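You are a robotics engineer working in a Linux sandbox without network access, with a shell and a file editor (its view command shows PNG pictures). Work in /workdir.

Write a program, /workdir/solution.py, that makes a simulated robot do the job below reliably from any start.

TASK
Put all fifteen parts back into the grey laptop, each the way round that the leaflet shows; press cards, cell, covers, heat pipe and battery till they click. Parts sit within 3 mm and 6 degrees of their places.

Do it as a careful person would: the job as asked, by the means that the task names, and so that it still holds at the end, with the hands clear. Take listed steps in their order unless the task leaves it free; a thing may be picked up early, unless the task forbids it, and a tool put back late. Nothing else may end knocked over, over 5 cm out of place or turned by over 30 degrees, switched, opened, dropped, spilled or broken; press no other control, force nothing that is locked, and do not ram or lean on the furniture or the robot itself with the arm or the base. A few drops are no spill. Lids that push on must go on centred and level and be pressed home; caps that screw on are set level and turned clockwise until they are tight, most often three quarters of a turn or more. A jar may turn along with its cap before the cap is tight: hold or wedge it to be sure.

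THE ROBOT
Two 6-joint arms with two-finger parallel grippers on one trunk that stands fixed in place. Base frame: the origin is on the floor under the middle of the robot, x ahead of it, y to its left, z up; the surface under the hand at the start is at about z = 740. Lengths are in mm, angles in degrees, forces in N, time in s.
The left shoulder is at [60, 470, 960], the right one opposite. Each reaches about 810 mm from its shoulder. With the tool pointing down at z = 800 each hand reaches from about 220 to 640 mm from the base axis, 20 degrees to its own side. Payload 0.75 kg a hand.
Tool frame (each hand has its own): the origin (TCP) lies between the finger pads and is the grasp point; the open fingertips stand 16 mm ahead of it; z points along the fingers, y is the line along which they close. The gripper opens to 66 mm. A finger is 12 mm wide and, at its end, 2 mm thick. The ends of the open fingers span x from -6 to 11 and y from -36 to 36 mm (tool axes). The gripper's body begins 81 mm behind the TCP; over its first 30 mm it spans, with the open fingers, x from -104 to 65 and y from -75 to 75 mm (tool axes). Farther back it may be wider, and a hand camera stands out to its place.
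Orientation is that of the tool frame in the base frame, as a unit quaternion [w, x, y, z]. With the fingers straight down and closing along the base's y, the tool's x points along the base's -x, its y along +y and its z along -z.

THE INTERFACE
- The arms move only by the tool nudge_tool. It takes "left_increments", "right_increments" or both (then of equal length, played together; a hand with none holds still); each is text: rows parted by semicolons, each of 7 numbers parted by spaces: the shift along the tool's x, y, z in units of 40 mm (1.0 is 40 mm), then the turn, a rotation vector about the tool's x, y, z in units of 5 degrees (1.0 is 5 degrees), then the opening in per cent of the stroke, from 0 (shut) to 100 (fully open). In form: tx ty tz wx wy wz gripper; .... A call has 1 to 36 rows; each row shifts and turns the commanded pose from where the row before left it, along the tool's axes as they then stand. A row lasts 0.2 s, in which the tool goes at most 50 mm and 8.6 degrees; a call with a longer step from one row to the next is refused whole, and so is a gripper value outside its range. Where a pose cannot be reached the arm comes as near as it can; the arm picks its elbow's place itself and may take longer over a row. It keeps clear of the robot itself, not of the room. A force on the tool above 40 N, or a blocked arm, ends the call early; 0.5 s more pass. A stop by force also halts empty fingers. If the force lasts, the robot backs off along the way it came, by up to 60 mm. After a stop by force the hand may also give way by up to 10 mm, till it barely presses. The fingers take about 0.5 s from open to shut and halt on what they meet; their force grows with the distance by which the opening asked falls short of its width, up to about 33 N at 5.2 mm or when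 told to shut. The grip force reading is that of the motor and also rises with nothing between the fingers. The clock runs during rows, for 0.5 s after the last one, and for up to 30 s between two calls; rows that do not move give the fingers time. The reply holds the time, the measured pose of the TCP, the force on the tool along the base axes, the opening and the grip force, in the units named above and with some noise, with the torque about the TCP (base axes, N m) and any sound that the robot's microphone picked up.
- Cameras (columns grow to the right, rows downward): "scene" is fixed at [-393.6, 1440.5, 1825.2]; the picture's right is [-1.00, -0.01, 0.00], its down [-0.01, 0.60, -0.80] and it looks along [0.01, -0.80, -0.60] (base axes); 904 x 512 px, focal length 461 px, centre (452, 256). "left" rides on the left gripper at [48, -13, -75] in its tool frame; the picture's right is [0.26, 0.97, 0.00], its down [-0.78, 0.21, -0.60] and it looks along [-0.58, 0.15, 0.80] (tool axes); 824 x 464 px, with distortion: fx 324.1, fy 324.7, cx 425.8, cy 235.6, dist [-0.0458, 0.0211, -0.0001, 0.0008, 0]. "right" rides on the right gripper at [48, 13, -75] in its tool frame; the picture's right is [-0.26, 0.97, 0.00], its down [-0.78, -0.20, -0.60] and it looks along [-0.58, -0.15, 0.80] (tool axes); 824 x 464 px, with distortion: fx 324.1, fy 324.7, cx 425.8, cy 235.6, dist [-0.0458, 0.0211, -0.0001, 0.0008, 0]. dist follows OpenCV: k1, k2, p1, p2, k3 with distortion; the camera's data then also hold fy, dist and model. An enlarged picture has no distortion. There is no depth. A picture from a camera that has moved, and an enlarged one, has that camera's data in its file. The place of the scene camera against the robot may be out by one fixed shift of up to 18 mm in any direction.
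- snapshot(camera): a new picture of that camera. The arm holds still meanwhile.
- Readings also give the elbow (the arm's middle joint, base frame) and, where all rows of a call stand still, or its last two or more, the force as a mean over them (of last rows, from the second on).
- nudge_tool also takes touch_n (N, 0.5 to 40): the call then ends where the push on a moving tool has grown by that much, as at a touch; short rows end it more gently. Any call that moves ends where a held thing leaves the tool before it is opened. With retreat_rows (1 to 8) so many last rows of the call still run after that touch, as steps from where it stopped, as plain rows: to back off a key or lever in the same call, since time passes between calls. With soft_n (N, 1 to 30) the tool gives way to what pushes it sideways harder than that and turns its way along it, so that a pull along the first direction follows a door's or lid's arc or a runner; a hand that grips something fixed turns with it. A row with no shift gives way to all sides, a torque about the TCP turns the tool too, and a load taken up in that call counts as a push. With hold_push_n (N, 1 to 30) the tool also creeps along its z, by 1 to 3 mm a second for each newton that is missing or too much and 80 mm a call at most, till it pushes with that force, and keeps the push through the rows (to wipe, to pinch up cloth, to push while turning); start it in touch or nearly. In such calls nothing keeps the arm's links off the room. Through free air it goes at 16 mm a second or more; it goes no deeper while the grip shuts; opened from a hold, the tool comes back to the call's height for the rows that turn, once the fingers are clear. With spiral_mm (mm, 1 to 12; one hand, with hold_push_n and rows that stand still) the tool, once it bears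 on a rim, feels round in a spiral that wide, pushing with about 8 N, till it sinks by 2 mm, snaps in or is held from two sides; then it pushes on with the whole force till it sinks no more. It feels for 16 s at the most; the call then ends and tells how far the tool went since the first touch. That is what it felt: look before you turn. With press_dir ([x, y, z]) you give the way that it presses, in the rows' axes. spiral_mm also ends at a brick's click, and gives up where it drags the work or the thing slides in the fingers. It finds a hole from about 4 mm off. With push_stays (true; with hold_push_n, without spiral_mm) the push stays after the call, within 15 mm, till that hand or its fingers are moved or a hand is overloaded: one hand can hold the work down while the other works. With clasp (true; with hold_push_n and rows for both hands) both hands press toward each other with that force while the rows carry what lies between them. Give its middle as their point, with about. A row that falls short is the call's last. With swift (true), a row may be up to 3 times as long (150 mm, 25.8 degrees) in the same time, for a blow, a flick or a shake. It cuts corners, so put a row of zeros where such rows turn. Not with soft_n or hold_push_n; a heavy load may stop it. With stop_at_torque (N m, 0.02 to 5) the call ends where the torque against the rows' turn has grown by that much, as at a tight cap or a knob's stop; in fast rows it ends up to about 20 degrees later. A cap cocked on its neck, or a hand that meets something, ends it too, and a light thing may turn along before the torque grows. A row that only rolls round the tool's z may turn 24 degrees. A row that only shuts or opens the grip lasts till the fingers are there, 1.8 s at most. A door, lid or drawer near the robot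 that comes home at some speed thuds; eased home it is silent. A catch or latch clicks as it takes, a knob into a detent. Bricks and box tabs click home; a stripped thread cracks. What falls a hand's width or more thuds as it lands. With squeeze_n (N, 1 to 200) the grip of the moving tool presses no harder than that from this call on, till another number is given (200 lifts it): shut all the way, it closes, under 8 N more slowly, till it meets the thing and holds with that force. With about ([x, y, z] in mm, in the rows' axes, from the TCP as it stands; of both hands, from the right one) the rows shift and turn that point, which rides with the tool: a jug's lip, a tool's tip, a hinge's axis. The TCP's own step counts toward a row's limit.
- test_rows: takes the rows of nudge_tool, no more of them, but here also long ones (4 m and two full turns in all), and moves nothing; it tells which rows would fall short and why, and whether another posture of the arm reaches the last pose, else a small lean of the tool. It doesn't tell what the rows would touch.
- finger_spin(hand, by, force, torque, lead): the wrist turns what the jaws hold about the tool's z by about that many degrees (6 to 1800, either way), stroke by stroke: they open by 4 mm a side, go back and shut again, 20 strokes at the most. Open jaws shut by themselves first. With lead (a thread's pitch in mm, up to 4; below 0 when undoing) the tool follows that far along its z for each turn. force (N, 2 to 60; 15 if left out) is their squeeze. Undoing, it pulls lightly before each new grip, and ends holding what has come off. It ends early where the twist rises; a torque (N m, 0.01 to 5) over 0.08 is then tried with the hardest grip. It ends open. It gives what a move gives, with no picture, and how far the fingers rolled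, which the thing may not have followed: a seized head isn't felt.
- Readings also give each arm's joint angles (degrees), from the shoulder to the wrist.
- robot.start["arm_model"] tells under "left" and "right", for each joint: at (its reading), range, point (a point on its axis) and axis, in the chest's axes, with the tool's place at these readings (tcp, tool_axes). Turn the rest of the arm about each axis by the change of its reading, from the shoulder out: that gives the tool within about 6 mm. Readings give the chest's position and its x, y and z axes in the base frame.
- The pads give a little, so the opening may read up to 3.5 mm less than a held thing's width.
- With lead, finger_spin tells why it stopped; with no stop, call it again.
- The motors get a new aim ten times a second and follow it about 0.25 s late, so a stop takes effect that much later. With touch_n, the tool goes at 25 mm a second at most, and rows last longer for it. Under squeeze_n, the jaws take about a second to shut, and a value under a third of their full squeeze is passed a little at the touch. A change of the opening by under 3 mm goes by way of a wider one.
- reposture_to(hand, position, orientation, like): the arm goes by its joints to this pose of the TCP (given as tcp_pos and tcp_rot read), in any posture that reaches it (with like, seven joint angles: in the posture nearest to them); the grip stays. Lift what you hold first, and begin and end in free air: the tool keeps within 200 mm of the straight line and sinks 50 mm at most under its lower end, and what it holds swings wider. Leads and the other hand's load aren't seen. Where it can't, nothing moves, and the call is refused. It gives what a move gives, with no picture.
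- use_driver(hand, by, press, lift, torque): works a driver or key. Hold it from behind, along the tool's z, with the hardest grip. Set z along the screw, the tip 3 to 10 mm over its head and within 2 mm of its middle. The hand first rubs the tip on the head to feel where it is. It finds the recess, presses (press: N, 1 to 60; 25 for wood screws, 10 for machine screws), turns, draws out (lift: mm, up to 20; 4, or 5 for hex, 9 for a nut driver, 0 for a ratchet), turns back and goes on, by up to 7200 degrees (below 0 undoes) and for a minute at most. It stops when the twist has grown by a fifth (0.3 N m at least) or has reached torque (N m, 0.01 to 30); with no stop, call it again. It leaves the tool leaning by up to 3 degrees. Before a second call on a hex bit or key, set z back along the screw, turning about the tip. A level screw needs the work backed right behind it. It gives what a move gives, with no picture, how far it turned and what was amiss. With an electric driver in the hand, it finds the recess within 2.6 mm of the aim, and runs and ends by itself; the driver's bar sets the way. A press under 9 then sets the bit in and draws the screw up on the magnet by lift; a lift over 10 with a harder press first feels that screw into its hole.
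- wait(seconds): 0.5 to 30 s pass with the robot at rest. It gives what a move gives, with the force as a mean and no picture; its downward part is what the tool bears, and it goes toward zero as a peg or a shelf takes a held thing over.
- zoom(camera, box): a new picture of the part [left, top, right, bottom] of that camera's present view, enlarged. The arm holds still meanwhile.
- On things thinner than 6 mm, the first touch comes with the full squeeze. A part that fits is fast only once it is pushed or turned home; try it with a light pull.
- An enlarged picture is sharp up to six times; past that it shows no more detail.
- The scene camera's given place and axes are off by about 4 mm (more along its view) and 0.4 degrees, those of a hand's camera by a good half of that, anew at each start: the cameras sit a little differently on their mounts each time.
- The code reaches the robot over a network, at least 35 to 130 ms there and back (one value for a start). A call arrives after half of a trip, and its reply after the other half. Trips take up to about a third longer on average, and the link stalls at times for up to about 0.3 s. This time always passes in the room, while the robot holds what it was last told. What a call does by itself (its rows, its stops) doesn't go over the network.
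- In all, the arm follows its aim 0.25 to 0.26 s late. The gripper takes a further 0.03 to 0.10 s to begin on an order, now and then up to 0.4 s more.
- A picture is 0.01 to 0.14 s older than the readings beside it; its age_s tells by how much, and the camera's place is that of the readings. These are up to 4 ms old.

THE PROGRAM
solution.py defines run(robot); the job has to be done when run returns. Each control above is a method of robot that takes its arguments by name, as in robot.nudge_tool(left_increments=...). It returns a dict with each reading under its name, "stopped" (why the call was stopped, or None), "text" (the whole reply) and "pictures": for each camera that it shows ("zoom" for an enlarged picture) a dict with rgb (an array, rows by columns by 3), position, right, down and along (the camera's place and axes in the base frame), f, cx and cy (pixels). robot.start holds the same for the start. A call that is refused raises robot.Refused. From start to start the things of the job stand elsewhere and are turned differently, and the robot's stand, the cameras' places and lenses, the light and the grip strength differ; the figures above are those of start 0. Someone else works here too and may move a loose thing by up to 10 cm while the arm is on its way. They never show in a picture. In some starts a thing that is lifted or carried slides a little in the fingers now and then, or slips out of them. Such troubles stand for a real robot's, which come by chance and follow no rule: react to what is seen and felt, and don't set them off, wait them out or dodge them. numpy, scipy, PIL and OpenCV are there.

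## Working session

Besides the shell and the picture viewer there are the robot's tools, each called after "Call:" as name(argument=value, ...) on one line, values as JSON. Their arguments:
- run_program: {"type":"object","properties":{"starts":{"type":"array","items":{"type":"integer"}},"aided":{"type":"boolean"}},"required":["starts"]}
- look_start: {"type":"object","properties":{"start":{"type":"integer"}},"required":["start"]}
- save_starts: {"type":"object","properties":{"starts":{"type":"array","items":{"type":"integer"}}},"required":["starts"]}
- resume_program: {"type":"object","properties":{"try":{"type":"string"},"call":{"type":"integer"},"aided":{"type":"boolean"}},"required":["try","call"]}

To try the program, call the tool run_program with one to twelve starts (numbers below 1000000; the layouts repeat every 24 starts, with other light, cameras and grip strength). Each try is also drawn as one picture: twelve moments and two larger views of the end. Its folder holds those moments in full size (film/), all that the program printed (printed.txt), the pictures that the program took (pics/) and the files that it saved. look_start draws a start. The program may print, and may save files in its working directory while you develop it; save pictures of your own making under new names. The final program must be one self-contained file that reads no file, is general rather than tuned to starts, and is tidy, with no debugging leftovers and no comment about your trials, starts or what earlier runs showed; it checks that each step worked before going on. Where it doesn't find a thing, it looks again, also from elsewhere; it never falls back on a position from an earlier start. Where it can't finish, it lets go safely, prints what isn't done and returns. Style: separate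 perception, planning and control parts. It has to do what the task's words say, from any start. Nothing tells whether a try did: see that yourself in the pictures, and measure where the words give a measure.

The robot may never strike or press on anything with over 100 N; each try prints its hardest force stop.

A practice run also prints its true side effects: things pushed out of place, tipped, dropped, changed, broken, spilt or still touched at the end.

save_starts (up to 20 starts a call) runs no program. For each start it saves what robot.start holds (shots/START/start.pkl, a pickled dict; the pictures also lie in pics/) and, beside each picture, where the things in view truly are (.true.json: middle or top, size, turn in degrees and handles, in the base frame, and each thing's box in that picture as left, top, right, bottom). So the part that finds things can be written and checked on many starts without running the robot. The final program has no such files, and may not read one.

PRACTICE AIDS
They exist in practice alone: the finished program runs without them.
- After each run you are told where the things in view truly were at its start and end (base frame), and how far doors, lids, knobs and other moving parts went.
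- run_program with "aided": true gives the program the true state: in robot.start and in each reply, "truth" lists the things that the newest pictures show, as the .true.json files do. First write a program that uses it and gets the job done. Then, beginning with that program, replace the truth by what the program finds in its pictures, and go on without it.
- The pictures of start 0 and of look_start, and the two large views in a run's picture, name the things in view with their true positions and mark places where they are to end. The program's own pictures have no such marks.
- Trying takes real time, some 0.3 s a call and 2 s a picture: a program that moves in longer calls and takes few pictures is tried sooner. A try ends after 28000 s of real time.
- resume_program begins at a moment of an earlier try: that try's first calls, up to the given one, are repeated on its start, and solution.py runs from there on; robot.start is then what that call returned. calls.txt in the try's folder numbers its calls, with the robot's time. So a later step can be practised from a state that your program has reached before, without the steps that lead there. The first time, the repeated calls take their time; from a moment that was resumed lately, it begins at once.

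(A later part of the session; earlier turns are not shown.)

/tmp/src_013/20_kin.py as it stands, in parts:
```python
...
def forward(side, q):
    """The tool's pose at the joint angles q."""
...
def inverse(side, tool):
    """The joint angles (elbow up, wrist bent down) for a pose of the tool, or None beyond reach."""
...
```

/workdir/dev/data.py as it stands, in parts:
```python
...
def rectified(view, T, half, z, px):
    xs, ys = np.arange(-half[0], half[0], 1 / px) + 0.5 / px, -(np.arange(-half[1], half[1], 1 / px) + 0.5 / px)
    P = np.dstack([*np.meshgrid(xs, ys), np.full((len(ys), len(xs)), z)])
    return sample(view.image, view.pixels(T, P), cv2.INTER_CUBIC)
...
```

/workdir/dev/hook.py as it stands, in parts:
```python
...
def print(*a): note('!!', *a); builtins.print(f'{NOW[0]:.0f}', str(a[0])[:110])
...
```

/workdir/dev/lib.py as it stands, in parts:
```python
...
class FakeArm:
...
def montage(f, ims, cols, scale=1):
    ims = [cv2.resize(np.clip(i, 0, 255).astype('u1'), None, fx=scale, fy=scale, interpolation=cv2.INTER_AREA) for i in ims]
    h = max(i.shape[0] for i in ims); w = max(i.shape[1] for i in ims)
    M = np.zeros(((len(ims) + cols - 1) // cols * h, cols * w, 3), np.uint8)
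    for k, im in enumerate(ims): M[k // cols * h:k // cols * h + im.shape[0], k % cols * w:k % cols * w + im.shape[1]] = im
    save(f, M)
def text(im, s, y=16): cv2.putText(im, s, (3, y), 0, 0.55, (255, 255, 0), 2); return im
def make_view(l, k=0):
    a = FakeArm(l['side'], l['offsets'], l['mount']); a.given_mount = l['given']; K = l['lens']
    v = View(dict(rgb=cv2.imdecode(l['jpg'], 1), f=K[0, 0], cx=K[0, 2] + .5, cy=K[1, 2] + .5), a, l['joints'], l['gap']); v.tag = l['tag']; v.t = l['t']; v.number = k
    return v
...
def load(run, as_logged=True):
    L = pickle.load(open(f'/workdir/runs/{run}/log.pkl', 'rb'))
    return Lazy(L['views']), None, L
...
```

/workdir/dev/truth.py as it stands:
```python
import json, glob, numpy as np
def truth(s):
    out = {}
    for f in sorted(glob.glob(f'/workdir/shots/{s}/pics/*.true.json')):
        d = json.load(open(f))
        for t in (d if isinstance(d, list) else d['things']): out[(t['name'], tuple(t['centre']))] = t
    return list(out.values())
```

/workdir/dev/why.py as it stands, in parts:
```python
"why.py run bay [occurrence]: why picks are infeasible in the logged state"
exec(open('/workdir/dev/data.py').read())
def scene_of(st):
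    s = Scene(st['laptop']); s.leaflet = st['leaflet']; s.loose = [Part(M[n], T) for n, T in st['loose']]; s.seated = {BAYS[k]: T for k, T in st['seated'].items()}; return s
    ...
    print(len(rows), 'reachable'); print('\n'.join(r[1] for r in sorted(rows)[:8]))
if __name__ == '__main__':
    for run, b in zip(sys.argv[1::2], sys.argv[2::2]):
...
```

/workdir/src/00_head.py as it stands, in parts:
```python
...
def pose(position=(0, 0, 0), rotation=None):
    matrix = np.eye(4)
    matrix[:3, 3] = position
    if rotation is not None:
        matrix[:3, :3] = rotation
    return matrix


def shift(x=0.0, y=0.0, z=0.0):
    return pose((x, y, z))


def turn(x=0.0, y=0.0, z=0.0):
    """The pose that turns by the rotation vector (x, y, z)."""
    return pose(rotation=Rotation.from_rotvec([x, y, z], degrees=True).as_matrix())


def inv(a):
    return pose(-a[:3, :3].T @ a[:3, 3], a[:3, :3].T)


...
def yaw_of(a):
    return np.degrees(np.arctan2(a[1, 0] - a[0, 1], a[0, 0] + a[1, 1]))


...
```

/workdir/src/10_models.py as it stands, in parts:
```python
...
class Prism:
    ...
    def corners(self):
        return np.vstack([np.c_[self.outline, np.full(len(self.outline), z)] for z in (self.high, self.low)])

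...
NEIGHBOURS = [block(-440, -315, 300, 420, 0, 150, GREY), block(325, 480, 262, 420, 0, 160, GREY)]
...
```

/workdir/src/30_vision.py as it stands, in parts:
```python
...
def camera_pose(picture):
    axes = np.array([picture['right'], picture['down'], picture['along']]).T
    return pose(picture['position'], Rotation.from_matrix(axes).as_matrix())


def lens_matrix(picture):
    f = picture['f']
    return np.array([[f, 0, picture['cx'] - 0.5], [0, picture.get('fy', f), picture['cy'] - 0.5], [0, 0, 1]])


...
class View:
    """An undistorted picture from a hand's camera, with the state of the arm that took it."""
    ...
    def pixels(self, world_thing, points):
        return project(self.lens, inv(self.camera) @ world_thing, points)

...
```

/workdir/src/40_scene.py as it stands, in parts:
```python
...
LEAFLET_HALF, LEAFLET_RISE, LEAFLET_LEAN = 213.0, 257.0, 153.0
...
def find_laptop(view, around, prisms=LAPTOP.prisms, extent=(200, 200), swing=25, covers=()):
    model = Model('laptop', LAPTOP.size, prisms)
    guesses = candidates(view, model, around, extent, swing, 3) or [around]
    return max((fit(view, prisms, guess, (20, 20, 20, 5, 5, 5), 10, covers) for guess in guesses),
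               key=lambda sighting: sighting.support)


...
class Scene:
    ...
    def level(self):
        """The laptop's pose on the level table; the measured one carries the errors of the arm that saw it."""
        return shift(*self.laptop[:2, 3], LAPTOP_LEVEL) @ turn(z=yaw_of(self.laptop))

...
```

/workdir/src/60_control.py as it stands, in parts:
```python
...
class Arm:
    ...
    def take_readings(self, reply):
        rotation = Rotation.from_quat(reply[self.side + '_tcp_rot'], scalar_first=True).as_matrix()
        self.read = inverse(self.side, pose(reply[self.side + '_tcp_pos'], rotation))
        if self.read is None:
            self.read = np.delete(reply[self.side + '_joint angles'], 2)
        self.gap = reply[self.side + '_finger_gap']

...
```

```bash
cd /workdir && export OMP_NUM_THREADS=1 && cat > /tmp/nb.py <<'E'
exec(open('/workdir/dev/why.py').read().split("if __name__")[0])
ims=[]
for run in sys.argv[1:]:
    views,_,L=load(run); st=L['states'][0]; sc=scene_of(st)
    print(run,'laptop',sc.level[:2,3].round(),round(yaw_of(sc.level),1),'leaflet',(inv(sc.level)@sc.leaflet)[:2,3].round())
    for k in (6,12):
        l=L['views'][k]; a=st['arms'][l['side']]; l=dict(l,offsets=a['offsets'],mount=a['mount']); v=make_view(l,k)
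        im=v.image.astype('u1').copy()
        def box(T,p,c):
            px=v.pixels(T,p.corners()); n=len(p.outline)
            for q in (px[:n],px[n:]): cv2.polylines(im,[q.astype(np.int32)],True,c,1)
            for i in range(n): cv2.line(im,tuple(px[i].astype(int)),tuple(px[i+n].astype(int)),c,1)
        for p in NEIGHBOURS: box(sc.level,p,(255,0,255))
        px=v.pixels(sc.leaflet,np.array([[-LEAFLET_HALF,0,0],[LEAFLET_HALF,0,0],[LEAFLET_HALF,LEAFLET_LEAN/2,LEAFLET_RISE/2],[-LEAFLET_HALF,LEAFLET_LEAN/2,LEAFLET_RISE/2]]))
        cv2.polylines(im,[px.astype(np.int32)],True,(255,255,0),1)
        ims.append(text(im,run))
montage('/tmp/a.png',ims,2)
E
python /tmp/nb.py 014_start22 014_start18 014_start23
```

```text
014_start22 laptop [451. -21.] -90.0 leaflet [150. 200.]
014_start18 laptop [445.  75.] -91.0 leaflet [-35. 185.]
014_start23 laptop [547.  29.] -89.9 leaflet [-25. 225.]
```

View /tmp/a.png

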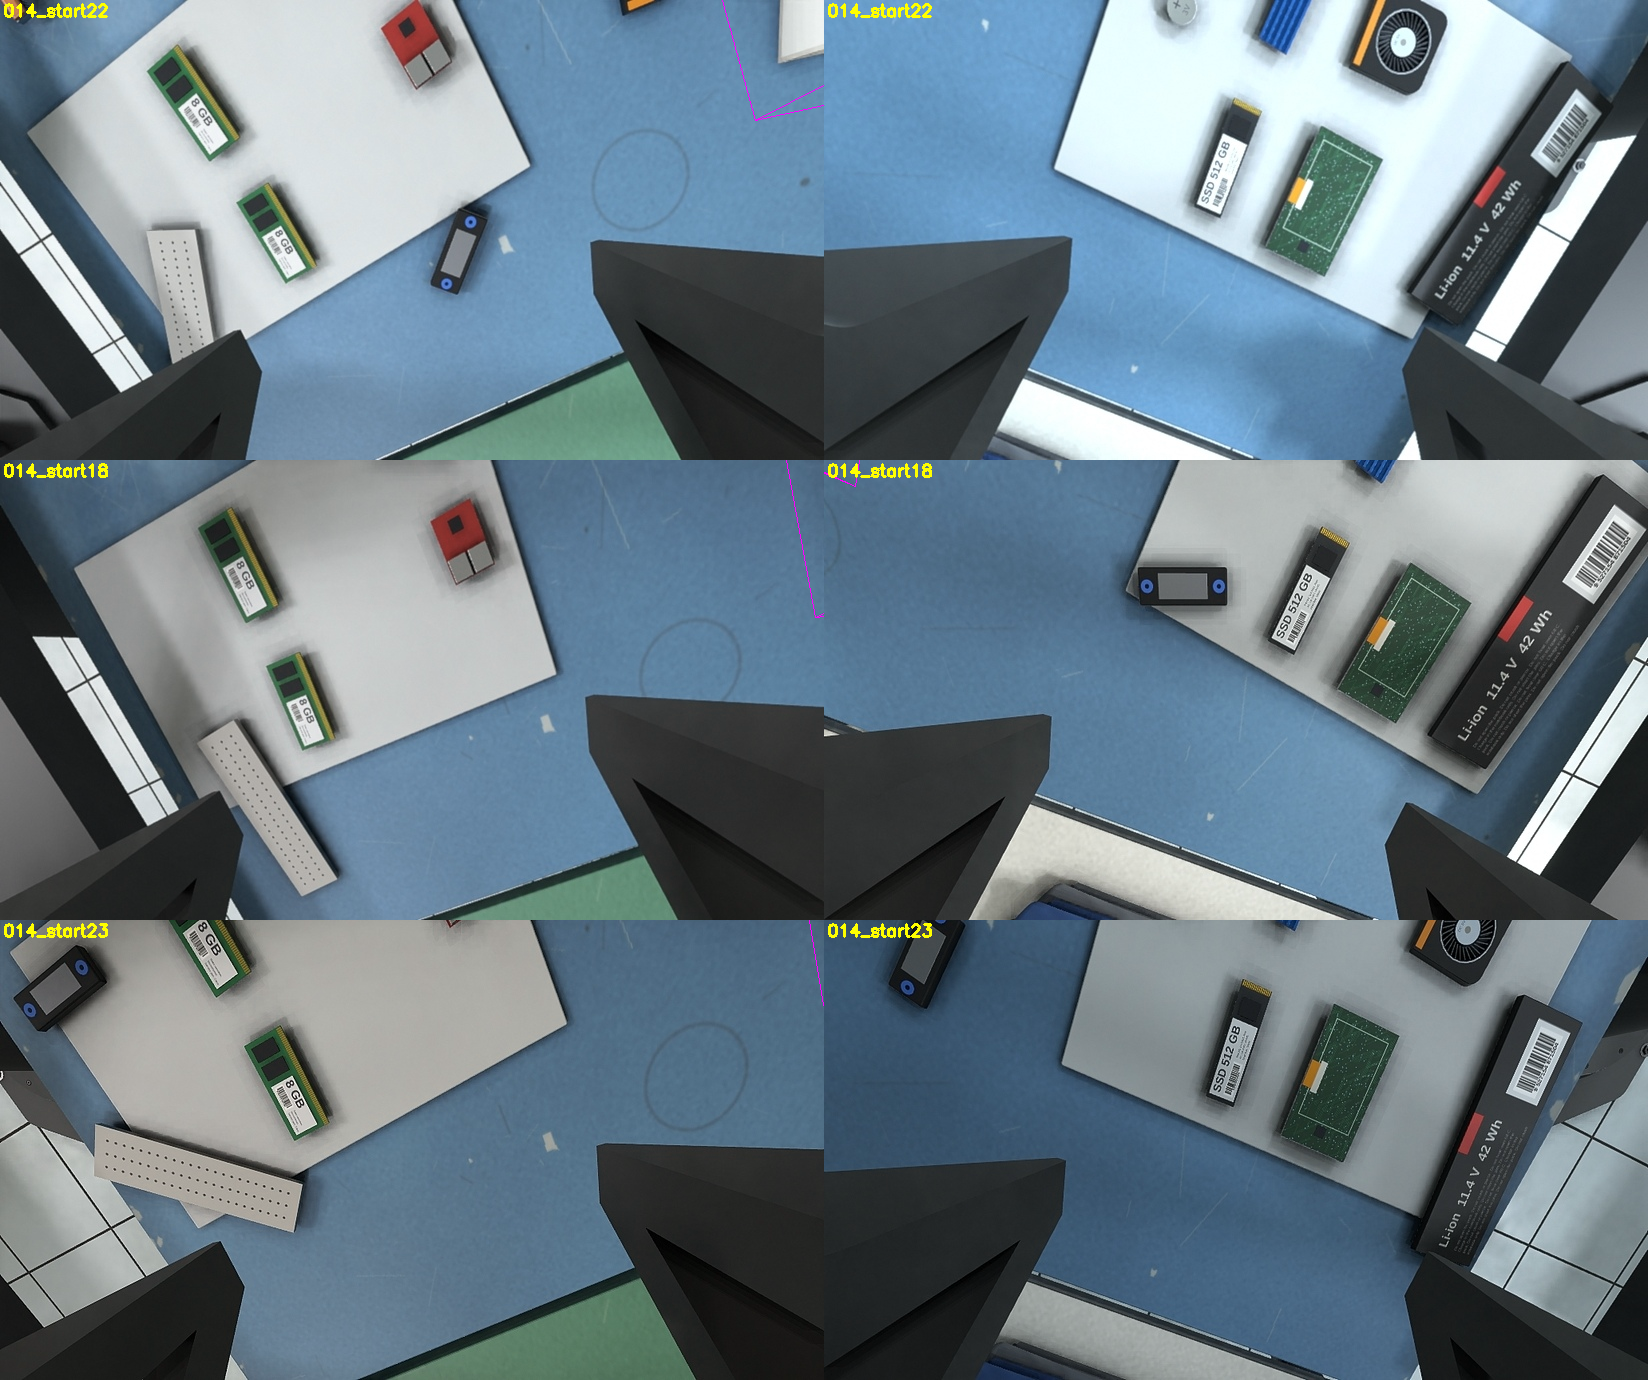

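```bash
cd /workdir && export OMP_NUM_THREADS=1 && sed -i 's/for k in (6,12):/for k in (5,11):/' /tmp/nb.py && python /tmp/nb.py 014_start22 014_start18 014_start23
```

```text
014_start22 laptop [451. -21.] -90.0 leaflet [150. 200.]
014_start18 laptop [445.  75.] -91.0 leaflet [-35. 185.]
014_start23 laptop [547.  29.] -89.9 leaflet [-25. 225.]
```

View /tmp/a.png

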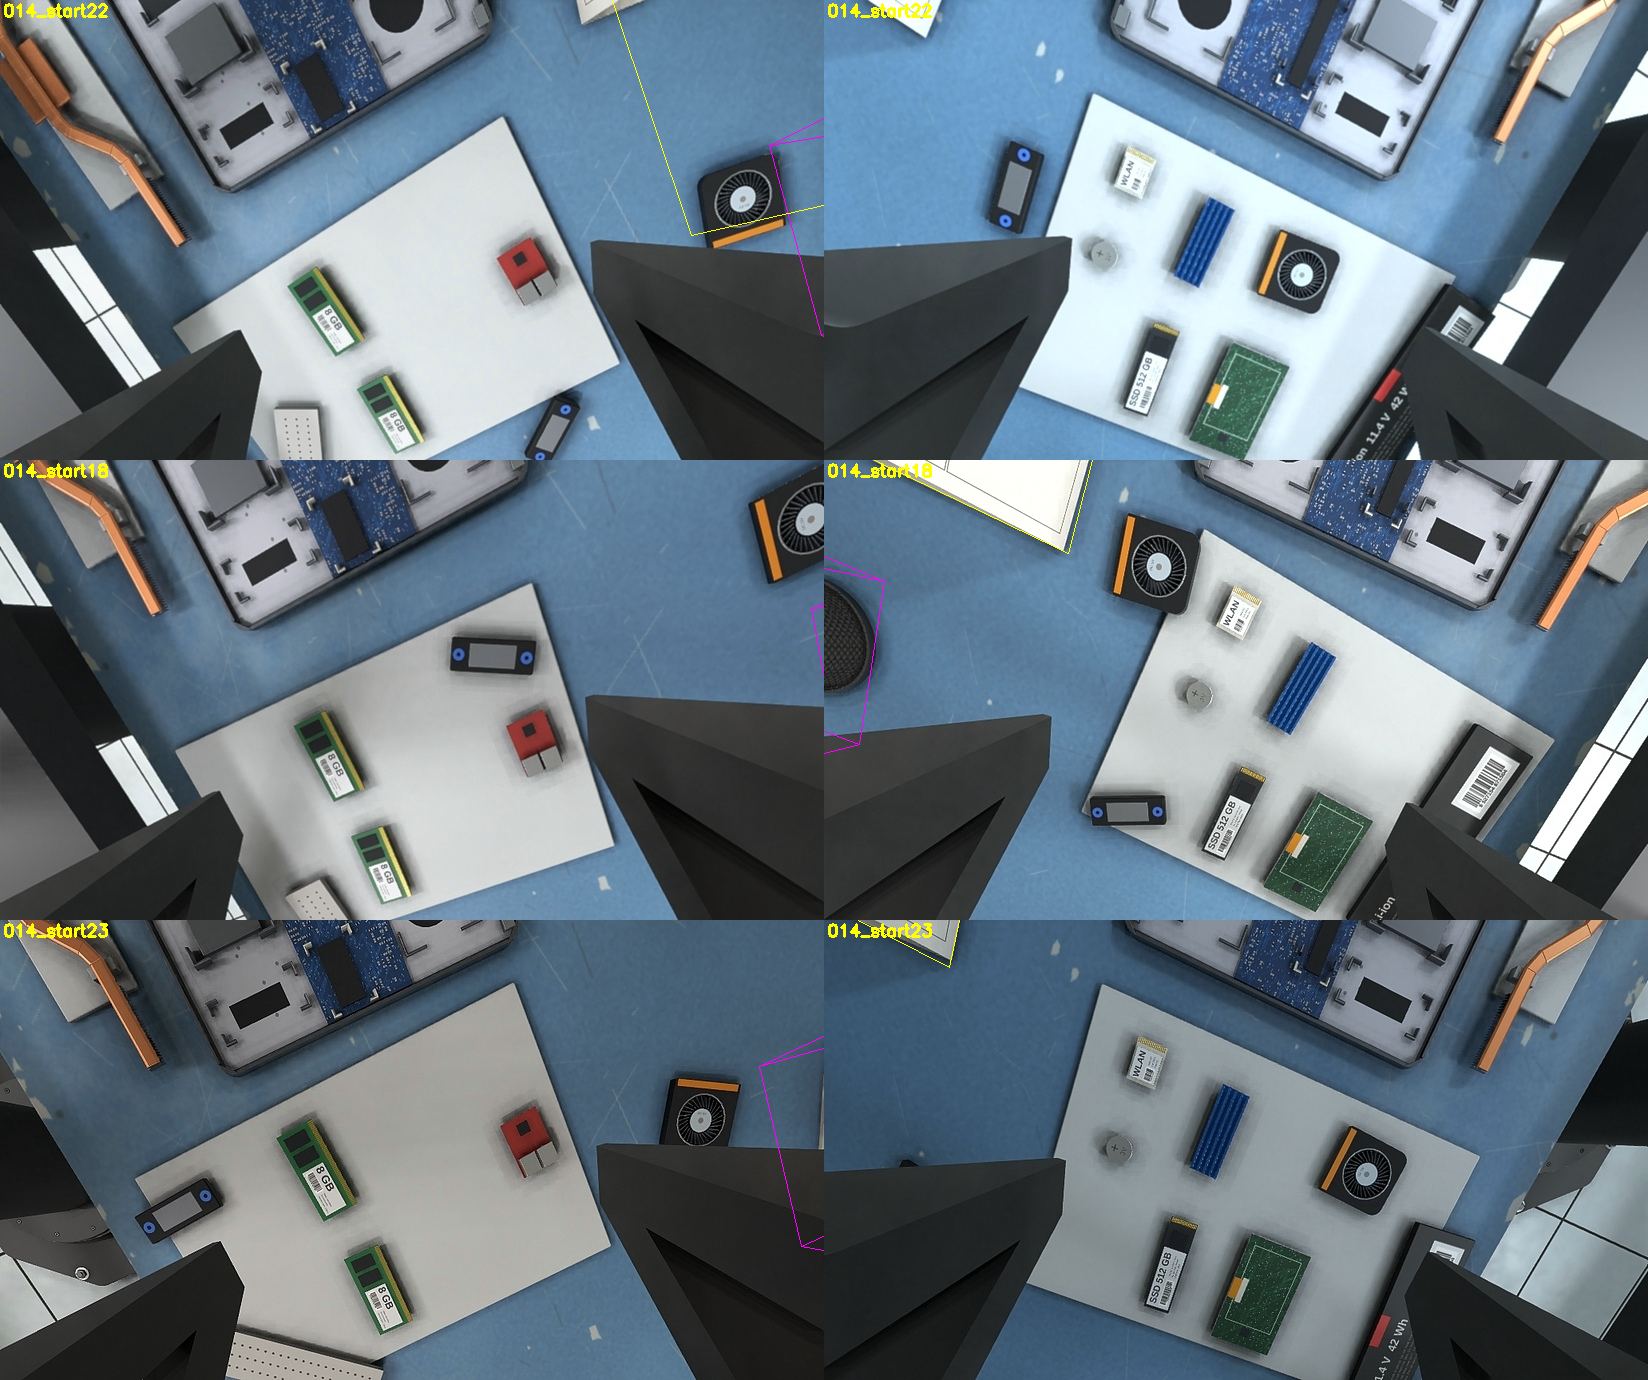

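```bash
cd /workdir && export OMP_NUM_THREADS=1 && sed -i 's/for k in (5,11):/for k in (0,1,2,3,4,7,8,9,10):/; s/ims,2)/ims,3,0.66)/' /tmp/nb.py && python /tmp/nb.py 014_start22
```

```text
014_start22 laptop [451. -21.] -90.0 leaflet [150. 200.]
```

View /tmp/a.png

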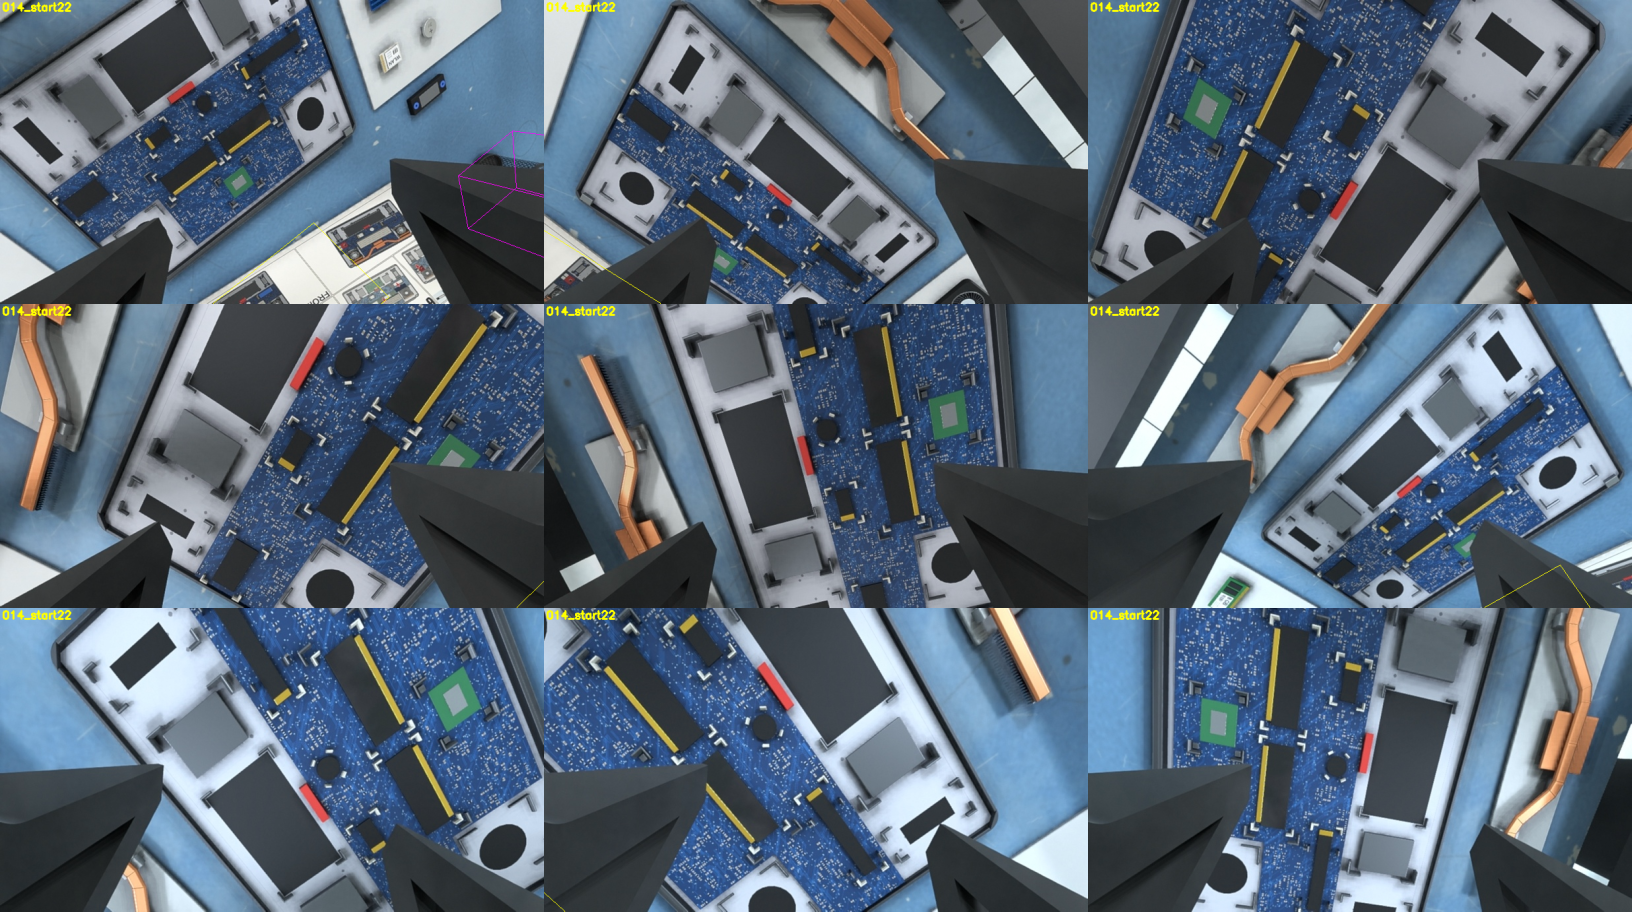

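```bash
cd /workdir && export OMP_NUM_THREADS=1 && cat > /tmp/sp.py <<'E'
exec(open('/workdir/dev/lib.py').read())
ims=[]
for s in (22,18,23,4,13,7,2,16,17):
    d=pickle.load(open(f'shots/{s}/start.pkl','rb')); print(s,d['right_tcp_pos'],d['left_tcp_pos'])
    ims.append(text(np.array(d['pictures']['right']['rgb']).copy(),str(s)))
montage('/tmp/a.png',ims,3,0.66)
E
python /tmp/sp.py
```

```text
22 [288.0, -30.2, 1036.5] [334.8, 251.8, 1051.7]
18 [286.3, 39.2, 947.7] [338.4, 344.3, 995.0]
23 [350.4, -43.9, 988.7] [415.6, 378.1, 1054.7]
4 [387.8, -627.2, 1038.0] [366.9, 355.4, 976.8]
13 [289.7, 2.9, 1004.8] [352.0, 465.8, 1044.6]
7 [288.5, 14.9, 947.8] [349.3, 403.5, 1068.5]
2 [350.9, -45.6, 1025.2] [363.3, 207.5, 1053.6]
16 [289.7, -8.0, 1010.3] [386.0, 411.6, 974.2]
17 [282.8, -64.7, 1035.9] [347.9, 232.1, 1077.1]
```

View /tmp/a.png

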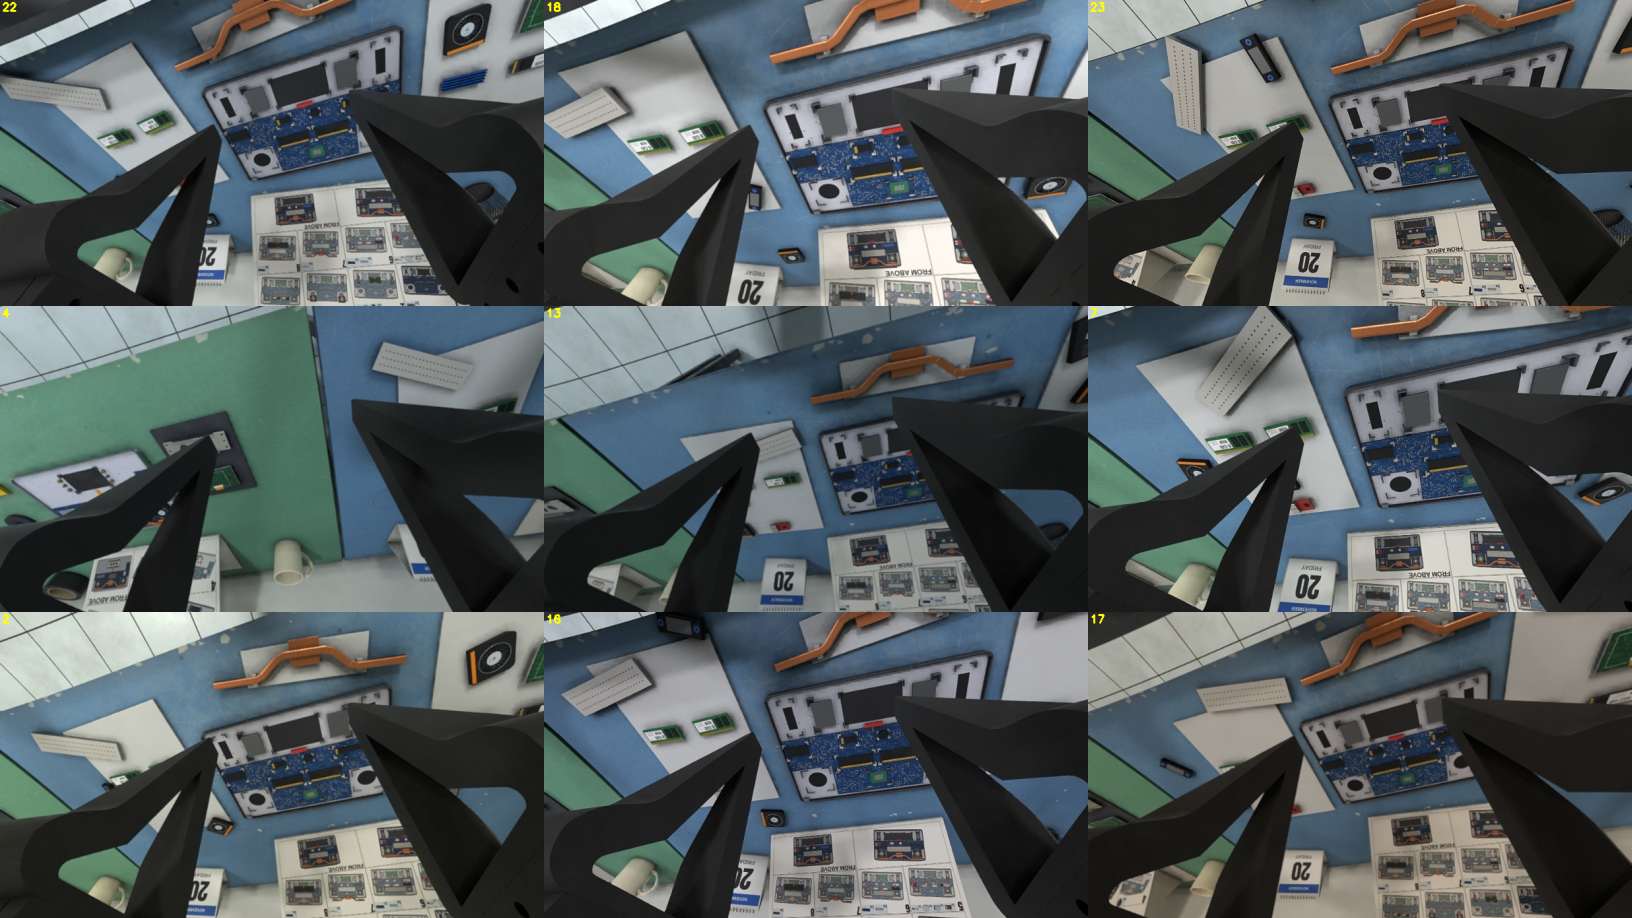

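```bash
cd /workdir && export OMP_NUM_THREADS=1 && cat > /tmp/sp.py <<'E'
exec(open('/workdir/dev/data.py').read())
laps=pickle.load(open('dev/laps.pkl','rb'))
def start_view(s, side='right'):
    d=pickle.load(open(f'/workdir/shots/{s}/start.pkl','rb')); p=d['pictures'][side]
    K=lens_matrix(p); im=cv2.undistort(np.array(p['rgb']),K,np.array(p['dist']))
    tool=pose(d[side+'_tcp_pos'],Rotation.from_quat(d[side+'_tcp_rot'],scalar_first=True).as_matrix()); q=inverse(side,tool)
    a=FakeArm(side,None,inv(forward(side,q))@camera_pose(p)); v=View(dict(p,rgb=im),a,q,66)
    return v
def start_laptop(v,s): return find_laptop(v,shift(*laps[s][:2,3],750)@turn(z=-90),extent=(80,80),swing=10)
if __name__=='__main__':
    ims=[]
    for s in (23,13,7,17,18,3,0,1):
        v=start_view(s); f=start_laptop(v,s); print(s,f.support,f.pose[:3,3])
        r=rectified(v,f.pose@shift(330,280,0),(200,130),-11.3,2.0); r=np.clip(r,0,255).astype('u1').copy()
        for x in range(150,531,50): cv2.line(r,((x-130)*2,0),((x-130)*2,520),(255,255,0),1); cv2.putText(r,str(x),((x-130)*2,510),0,0.5,(255,255,0))
        for y in range(200,401,50): cv2.line(r,(0,(410-y)*2),(800,(410-y)*2),(255,255,0),1); cv2.putText(r,str(y),(0,(410-y)*2),0,0.5,(255,255,0))
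        ims.append(text(r,str(s)))
    montage('/tmp/a.png',ims,3,0.7)
E
python /tmp/sp.py
```

```text
23 0.8943368855342764 [524.54  39.88 743.51]
13 0.8420454900486581 [540.42 119.04 740.93]
7 0.9185421521664239 [439.64 133.97 752.06]
17 0.894550546195486 [475.82 -52.75 742.23]
18 0.9195121808757342 [443.32 104.9  758.7 ]
3 0.8962291056897036 [492.51 -34.   742.36]
0 0.9139075612614265 [444.36  40.03 749.4 ]
1 0.9025504565380215 [503.9  -21.84 749.17]
```

View /tmp/a.png

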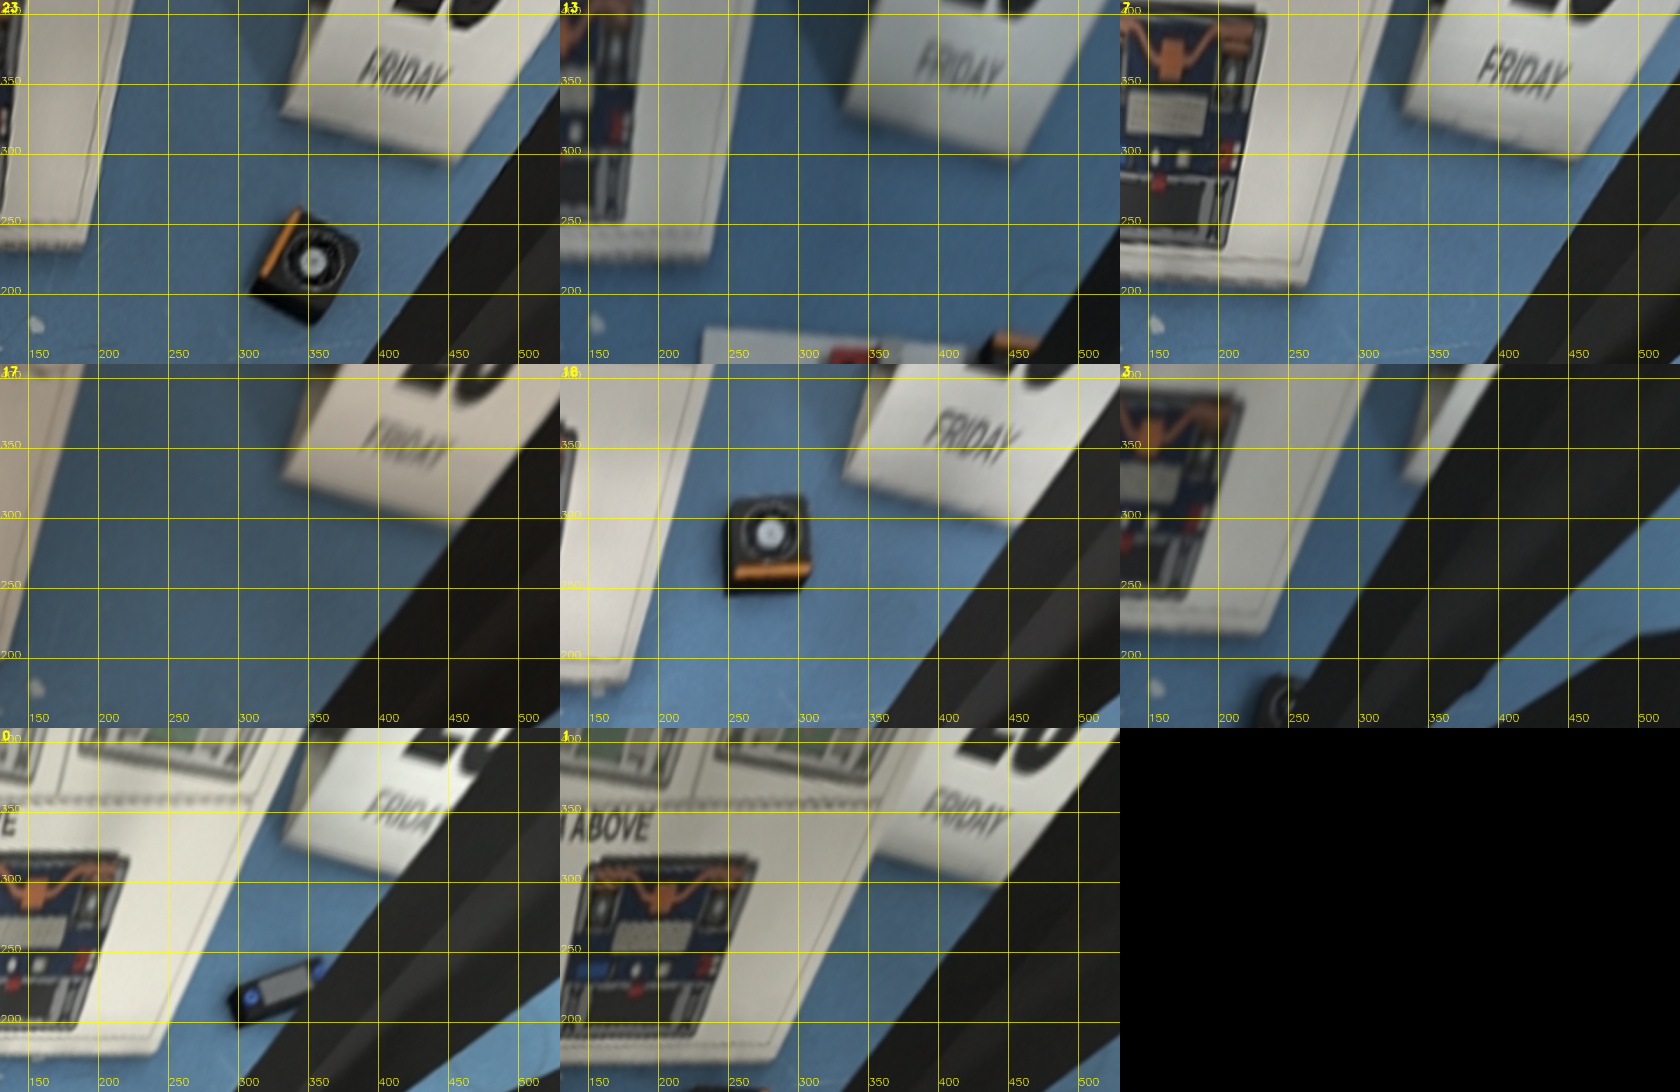

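```bash
cd /workdir && python -c "
import pickle
d=pickle.load(open('shots/0/start.pkl','rb'))
for j in d['arm_model']['right']['joints'] if isinstance(d['arm_model']['right'],dict) and 'joints' in d['arm_model']['right'] else [d['arm_model']['right']]: print(j)
"; grep -n -A22 "bay 1 " runs/014_start16/notes.txt | head -60; tail -5 runs/014_start16/notes.txt; grep -n -i -E "short|itself|clear" runs/014_start16/calls.txt | head; ls runs/00[0-3]*
```

```text
{'at': [58.11, 48.6, 0.0, 30.6, 0.0, 101.63, 58.0], 'range': [[-175.0, 175.0], [-104.0, 70.0], [0.0, 0.0], [2.0, 178.0], [-175.0, 175.0], [-105.0, 126.0], [-175.0, 175.0]], 'point': [[60.0, -470.0, -48.1], [60.0, -470.0, 0.0], [60.0, -470.0, 0.0], [199.7, -245.5, 153.7], [303.5, -78.7, 191.2], [355.4, 4.7, 209.9], [354.5, 3.4, 105.2]], 'axis': [[0.0, 0.0, 1.0], [-0.8491, 0.5283, 0.0], [0.0, 0.0, 0.0], [-0.8491, 0.5283, 0.0], [0.5189, 0.834, 0.1874], [-0.8491, 0.5283, 0.0], [-0.0077, -0.0124, -0.9999]], 'slides': [False, False, False, False, False, False, False], 'tcp': [353.9, 2.2, 10.2], 'tool_axes': [[-1.0, -0.0011, 0.0069], [-0.0012, 0.9999, -0.0124], [-0.0069, -0.0124, -0.9999]]}
57: 188.3 #113 == bay 1 speaker state 1
58- 188.3 #113 PICK speaker [ 211. -216.  742.] right cost 1.4 pitch 0 spin 0 width 24 at [0. 0. 4.]
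59- 201.8 #117     sight 38 0.85 303 [-0.88  0.14 -1.46] [ 2.55 -9.06  0.13] at [ 210.3 -216.1  740.2] tilt 9.4
60- 202.7 #119     sight 39 0.83 323 [ 0.33 -0.22  0.36] [ 0.14 -0.27 -0.09] at [ 210.7 -216.4  740.6] tilt 9.7
61- 205.9 #123     creep 4 [-18.7  -3.6 -34.2  -2.9  -8.3  -0.5] -> [-17.1  -3.2 -33.3  -2.7  -8.2  -0.5] 19.6
62- 206.7 #125     sight 40 0.83 318 [0.18 0.5  1.06] [ 0.83  0.54 -0.13] at [ 210.9 -215.9  741.7] tilt 9.5
63- 209.1 #128     creep 3 [-17.6  -2.3 -43.1  -1.9  -8.2  -0.7] -> [-16.5  -2.1 -42.7  -1.6  -8.1  -0.7] 87.0
64- 210.6 #129 !! speaker: the fingers missed the speaker
65- 214.2 #132   discover [41] 2 [] missing ['speaker', 'fan']
66- 217.0 #134   discover [42] 2 [] missing ['speaker', 'fan']
67- 220.9 #136   discover [43] 2 [] missing ['speaker', 'fan']
68- 226.3 #138   discover [44] 2 [] missing ['speaker', 'fan']
69- 236.5 #141   discover [45] 2 [] missing ['speaker', 'fan']
 214.2 #132   discover [41] 2 [] missing ['speaker', 'fan']
 217.0 #134   discover [42] 2 [] missing ['speaker', 'fan']
 220.9 #136   discover [43] 2 [] missing ['speaker', 'fan']
 226.3 #138   discover [44] 2 [] missing ['speaker', 'fan']
 236.5 #141   discover [45] 2 [] missing ['speaker', 'fan']
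pics
```

```bash
cd /workdir && export OMP_NUM_THREADS=1 && cat > /tmp/lim.py <<'E'
exec(open('/workdir/dev/lib.py').read())
R=[];A=[]
for f in glob.glob('runs/014*/log.pkl'):
    L=pickle.load(open(f,'rb'))
    for m in L['moves']: R.append(m['read']); A.append(m['aim'])
R=np.array(R);A=np.array(A)
print('read min',R.min(0),'max',R.max(0)); print('aim min',A.min(0),'max',A.max(0))
k=np.argsort(-A[:,1])[:25]
for i in k: print(A[i].round(1),R[i].round(1))
E
python /tmp/lim.py; grep -l "test_rows" runs/*/solution.py | head
```

```text
read min [ -34.31  -27.49   23.99  -60.78   18.28 -175.26] max [ 67.    68.4  147.17  84.66 113.26 176.02]
aim min [ -34.33  -28.69   26.26  -60.31   18.02 -174.68] max [ 67.03  68.96 147.21  82.74 112.14 179.84]
[ 30.   69.   36.5  27.5  61.8 108.6] [ 30.2  67.5  38.   28.4  61.2 108.1]
[ 30.   69.   36.5  27.5  61.8 108.6] [ 30.2  67.3  38.   28.4  61.3 108.2]
[ 30.   67.9  36.3  27.5  62.  108.9] [ 30.2  66.4  38.5  28.6  61.1 108. ]
[ 47.4  67.8  38.4  22.4  51.  122.7] [ 47.2  68.3  37.2  21.5  52.1 123.1]
[ 47.4  67.8  38.4  22.4  51.  122.7] [ 47.   68.   37.1  21.4  51.8 123.2]
[ 36.7  67.6  38.2  24.4  62.3 120.7] [ 36.7  66.3  38.   24.9  62.4 120.8]
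[  54.8   67.6   42.7   -7.2   50.8 -161.2] [  54.4   64.8   41.1   -8.2   49.2 -161.5]
[ 39.5  67.4  40.7  21.5  38.5 148.6] [ 39.5  67.1  40.2  21.3  39.  149.3]
[ 39.4  67.4  41.   21.5  38.4 148.6] [ 39.5  66.8  40.9  21.5  38.6 148.8]
[ 31.8  67.3  40.7  38.4  52.1 104.8] [ 31.5  67.7  38.7  37.4  53.2 105.9]
[ 31.8  67.3  40.7  38.4  52.1 104.8] [ 31.6  67.5  39.3  37.6  52.5 105.6]
[  34.2   67.3   38.7  -23.2   51.3 -136.4] [  34.2   67.4   37.4  -23.1   51.7 -136.7]
[ 36.7  67.3  39.3  24.8  61.5 120.2] [ 36.7  65.8  40.1  25.5  61.  119.7]
[ 36.7  67.3  39.3  24.8  61.5 120.2] [ 36.8  65.8  40.   25.3  61.1 119.9]
[  24.8   67.2   42.4  -19.4   43.4 -149.3] [  25.2   67.6   40.5  -19.    44.6 -149.2]
[  34.3   67.2   39.   -23.3   50.5 -135.8] [  34.3   67.    38.1  -23.3   51.3 -136. ]
[ 47.4  67.1  38.8  22.5  49.7 122.2] [ 47.   67.9  37.2  21.7  50.8 122.5]
[ 30.   67.1  37.1  27.7  61.2 107.4] [ 30.2  66.   38.8  28.6  60.9 106.9]
[ 31.1  67.   37.3  28.2  59.8 112.6] [ 31.2  67.8  35.1  28.6  61.  113.4]
[ 31.1  67.   37.3  28.2  59.8 112.6] [ 31.2  67.6  35.2  28.7  60.9 113.3]
[  55.    67.    42.2   -8.5   49.6 -161.8] [  54.6   65.3   40.3   -9.6   49.1 -161.9]
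[ 47.5  66.9  38.5  21.9  51.3 121.8] [ 47.4  67.   38.7  22.1  51.1 121.8]
[ 30.1  66.9  38.5  27.8  60.1 108.3] [ 30.3  66.3  38.9  28.5  60.3 107.8]
[26.1 66.9 44.3 40.6 59.6 93.6] [26.1 66.1 44.2 41.6 59.9 93.8]
[26.1 66.9 44.3 40.6 59.6 93.6] [26.3 66.  44.2 41.2 59.8 93.8]
runs/006_start0/solution.py
runs/008_start0/solution.py
```

```bash
cd /workdir && grep -n -B3 -A8 "test_rows" runs/008_start0/solution.py | tail -50; head -c 2500 runs/008_start0/printed.txt; echo; grep -n test_rows runs/008_start0/calls.txt | head -3
```

```text
126-    L.move([420, 215, 765], step=10)
127-    r = robot.nudge_tool(left_increments='0 0 -1 0 0 0 0; 0 0 -1 0 0 0 0;0 0 -1 0 0 0 0;0 0 -1 0 0 0 0')
128-    r = robot.reposture_to(hand='left', position=[350, 400, 1000], orientation=[0, 0, 1, 0]); print(r['text'])
129:    for rows in ('-15 0 0 0 0 0 100', '0 15 0 0 0 0 100', '0 0 -15 0 0 0 100'): print(robot.test_rows(left_increments=rows)['text'])
130-    seq(R, [('mem', [375, -295, 754], 220, 15, -15, [250, 0, 620, 200]), ('port', [533, -260, 754], 200, 15, -10, B), ('shield', [268, -264, 754], 260, 15, -15, B),
131-            ('port_o', [533, -260, 754], 200, 15, 45, B), ('mem_o', [375, -295, 754], 200, 90, 45, B), ('shield_o', [268, -264, 754], 220, 90, 45, B), ('pipe_r', [266, -40, 754], 240, 15, -12, [230, 0, 660, 200]),
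132-            ('pipe_o', [266, 0, 754], 220, 90, 45, B), ('leaf4', [640, -50, 790], 220, 15, 35, B), ('g_port', [440, -110, 750], 170, 15, 40, B), ('g_cpu', [527, 30, 750], 200, 50, 40, B)])
133-    r = robot.snapshot(camera='scene'); print([t for t in r['truth'] if 'grey' in t['name']])
134-    pickle.dump(LOG, open('log.pkl', 'wb'))
right q [ 23.96 -10.78 113.51   0.    77.27  23.96] qm-q [-0.56  0.68 -0.31  0.7   0.33 -1.06] p [ 330.6 -350.5  998.4] F [11.7, 5.3, 3.3] [-0.23, 0.33, 0.0] None t 2.6
no cellwifi_o (array([445.99, 365.43, 831.07]), array([  15.24,   12.43,  140.73, -179.45,   18.16,  179.65]))
left q [ 11.    13.01 113.62  -0.    53.37  11.  ] qm-q [ 0.2   1.39 -0.52 -0.1   0.33 -0.5 ] p [419.2 399.5 853.3] F [16.4, -2.6, -3.8] [0.14, 0.27, -0.1] None t 50.8
left q [33.69 25.33 98.2  -0.   56.47 33.69] qm-q [-0.19 -0.53  0.1  -0.3   0.23 -0.09] p [420.6 232.6 843.8] F [-13.5, 9.6, -0.2] [-0.17, -0.29, -0.01] None t 64.9
left q [33.69 31.   99.91 -0.   49.09 33.69] qm-q [ 0.01 -0.6  -0.61 -0.3   0.51  0.21] p [423.9 228.5 797.4] F [3.3, -3.5, 6.2] [0.2, 0.3, 0.03] None t 66.7
left cmd [420. 230. 760.] meas-cmd [ 5.  -1.8  6.2] [-0.23 -0.8   0.11] F [3.5, -2.9, 5.1] J [33.6, 34.5, 0.0, 99.4, -0.3, 45.4, 33.9] None t 68.6
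left cmd [420. 180. 760.] meas-cmd [ 3.7 17.1  2.7] [1.38 0.34 0.69] F [-18.5, 24.2, 11.1] J [37.3, 38.1, 0.0, 92.8, -1.2, 50.2, 38.7] None t 72.6
left cmd [420. 165. 760.] meas-cmd [ 8.1 19.7  3.4] [ 1.37 -0.23  1.03] F [-16.6, 25.9, 12.0] J [38.3, 39.5, 0.0, 90.0, -1.5, 51.4, 40.3] None t 74.2
left cmd [420. 150. 760.] meas-cmd [ 8.8 20.1  4.1] [ 1.49 -0.23  1.03] F [-17.2, 25.6, 11.4] J [39.6, 40.9, 0.0, 87.0, -1.5, 53.0, 41.6] None t 76.1
left cmd [420. 215. 765.] meas-cmd [-2.5 -0.4 -9.3] [0.69 0.8  0.  ] F [14.1, -13.5, -4.7] J [35.6, 36.9, 0.0, 97.2, -0.1, 47.0, 35.6] None t 78.3
time_s: 81.2
left_tcp_pos: [353.2, 397.6, 991.8]
left_tcp_rot: [-0.013, 0.0, 1.0, 0.003]
left_ft_force: [14.6, -3.4, 0.7]
left_ft_torque: [-0.05, -0.37, 0.02]
left_finger_gap: 0.0
left_grip_force: 25.9
left_joint angles: [13.8, -8.1, 0.0, 112.4, 0.0, 77.3, 13.7]
left_elbow: [77.8, 466.5, 1264.0]
right_tcp_pos: [328.4, -352.8, 1000.7]
right_tcp_rot: [-0.002, -0.002, 1.0, 0.007]
right_ft_force: [1.1, 0.8, -0.6]
right_ft_torque: [-0.01, 0.01, -0.03]
right_finger_gap: 66.0
right_grip_force: 0.0
right_joint angles: [23.0, -11.3, 0.0, 113.9, 0.8, 77.3, 22.6]
right_elbow: [62.2, -467.6, 1266.7]
chest position: [-0.1, -0.0, 960.1]
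chest axes: [[1.0, 0.0001, 0.0], [-0.0001, 1.0, 0.0], [0.0, 0.0, 1.0]]
left hand would fall short: row 1 (row 1: the arm is stretched; short by 336.0 mm and 0.0 degrees; no clear posture reaches the last pose from here)
left hand would fall short: row 1 (row 1: the arm is stretched; short by 55.0 mm and 0.0 degrees; no clear posture reaches the last pose 
60:60 81.3 s test_rows
61:61 81.5 s test_rows
62:62 81.6 s test_rows
```

```bash
cd /workdir && ls runs/014_start16/ runs/014_start16/pics | tail -22; sed -n 110,146p runs/014_start16/calls.txt | cut -c1-200
```

```text
131_zoom.json
131_zoom.png
135_zoom.json
135_zoom.png
140_zoom.json
140_zoom.png
142_zoom.json
142_zoom.png
148_zoom.json
148_zoom.png
156_zoom.json
156_zoom.png
158_zoom.json
158_zoom.png
161_zoom.json
161_zoom.png
163_zoom.json
163_zoom.png
167_zoom.json
167_zoom.png
170_zoom.json
170_zoom.png
110 185.3 s zoom
111 186.8 s nudge_tool
112 188.3 s nudge_tool
113 188.4 s zoom
114 196.6 s nudge_tool
115 198.6 s nudge_tool
116 201.8 s nudge_tool
117 201.8 s zoom
118 202.7 s nudge_tool
119 202.7 s zoom
120 203.6 s nudge_tool
121 204.4 s nudge_tool
122 205.1 s nudge_tool
123 205.9 s nudge_tool
124 206.7 s nudge_tool
125 206.7 s zoom
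126 207.6 s nudge_tool
127 208.3 s nudge_tool
128 209.1 s nudge_tool
129 210.6 s nudge_tool
130 212.0 s nudge_tool
131 214.2 s nudge_tool
132 214.4 s zoom
133 217.0 s nudge_tool
134 217.0 s zoom
135 220.9 s nudge_tool
136 220.9 s zoom
137 226.3 s nudge_tool
138 226.3 s zoom
139 233.0 s nudge_tool
140 236.5 s nudge_tool
141 236.5 s zoom
142 241.1 s nudge_tool
143 245.3 s nudge_tool
144 245.3 s zoom
```

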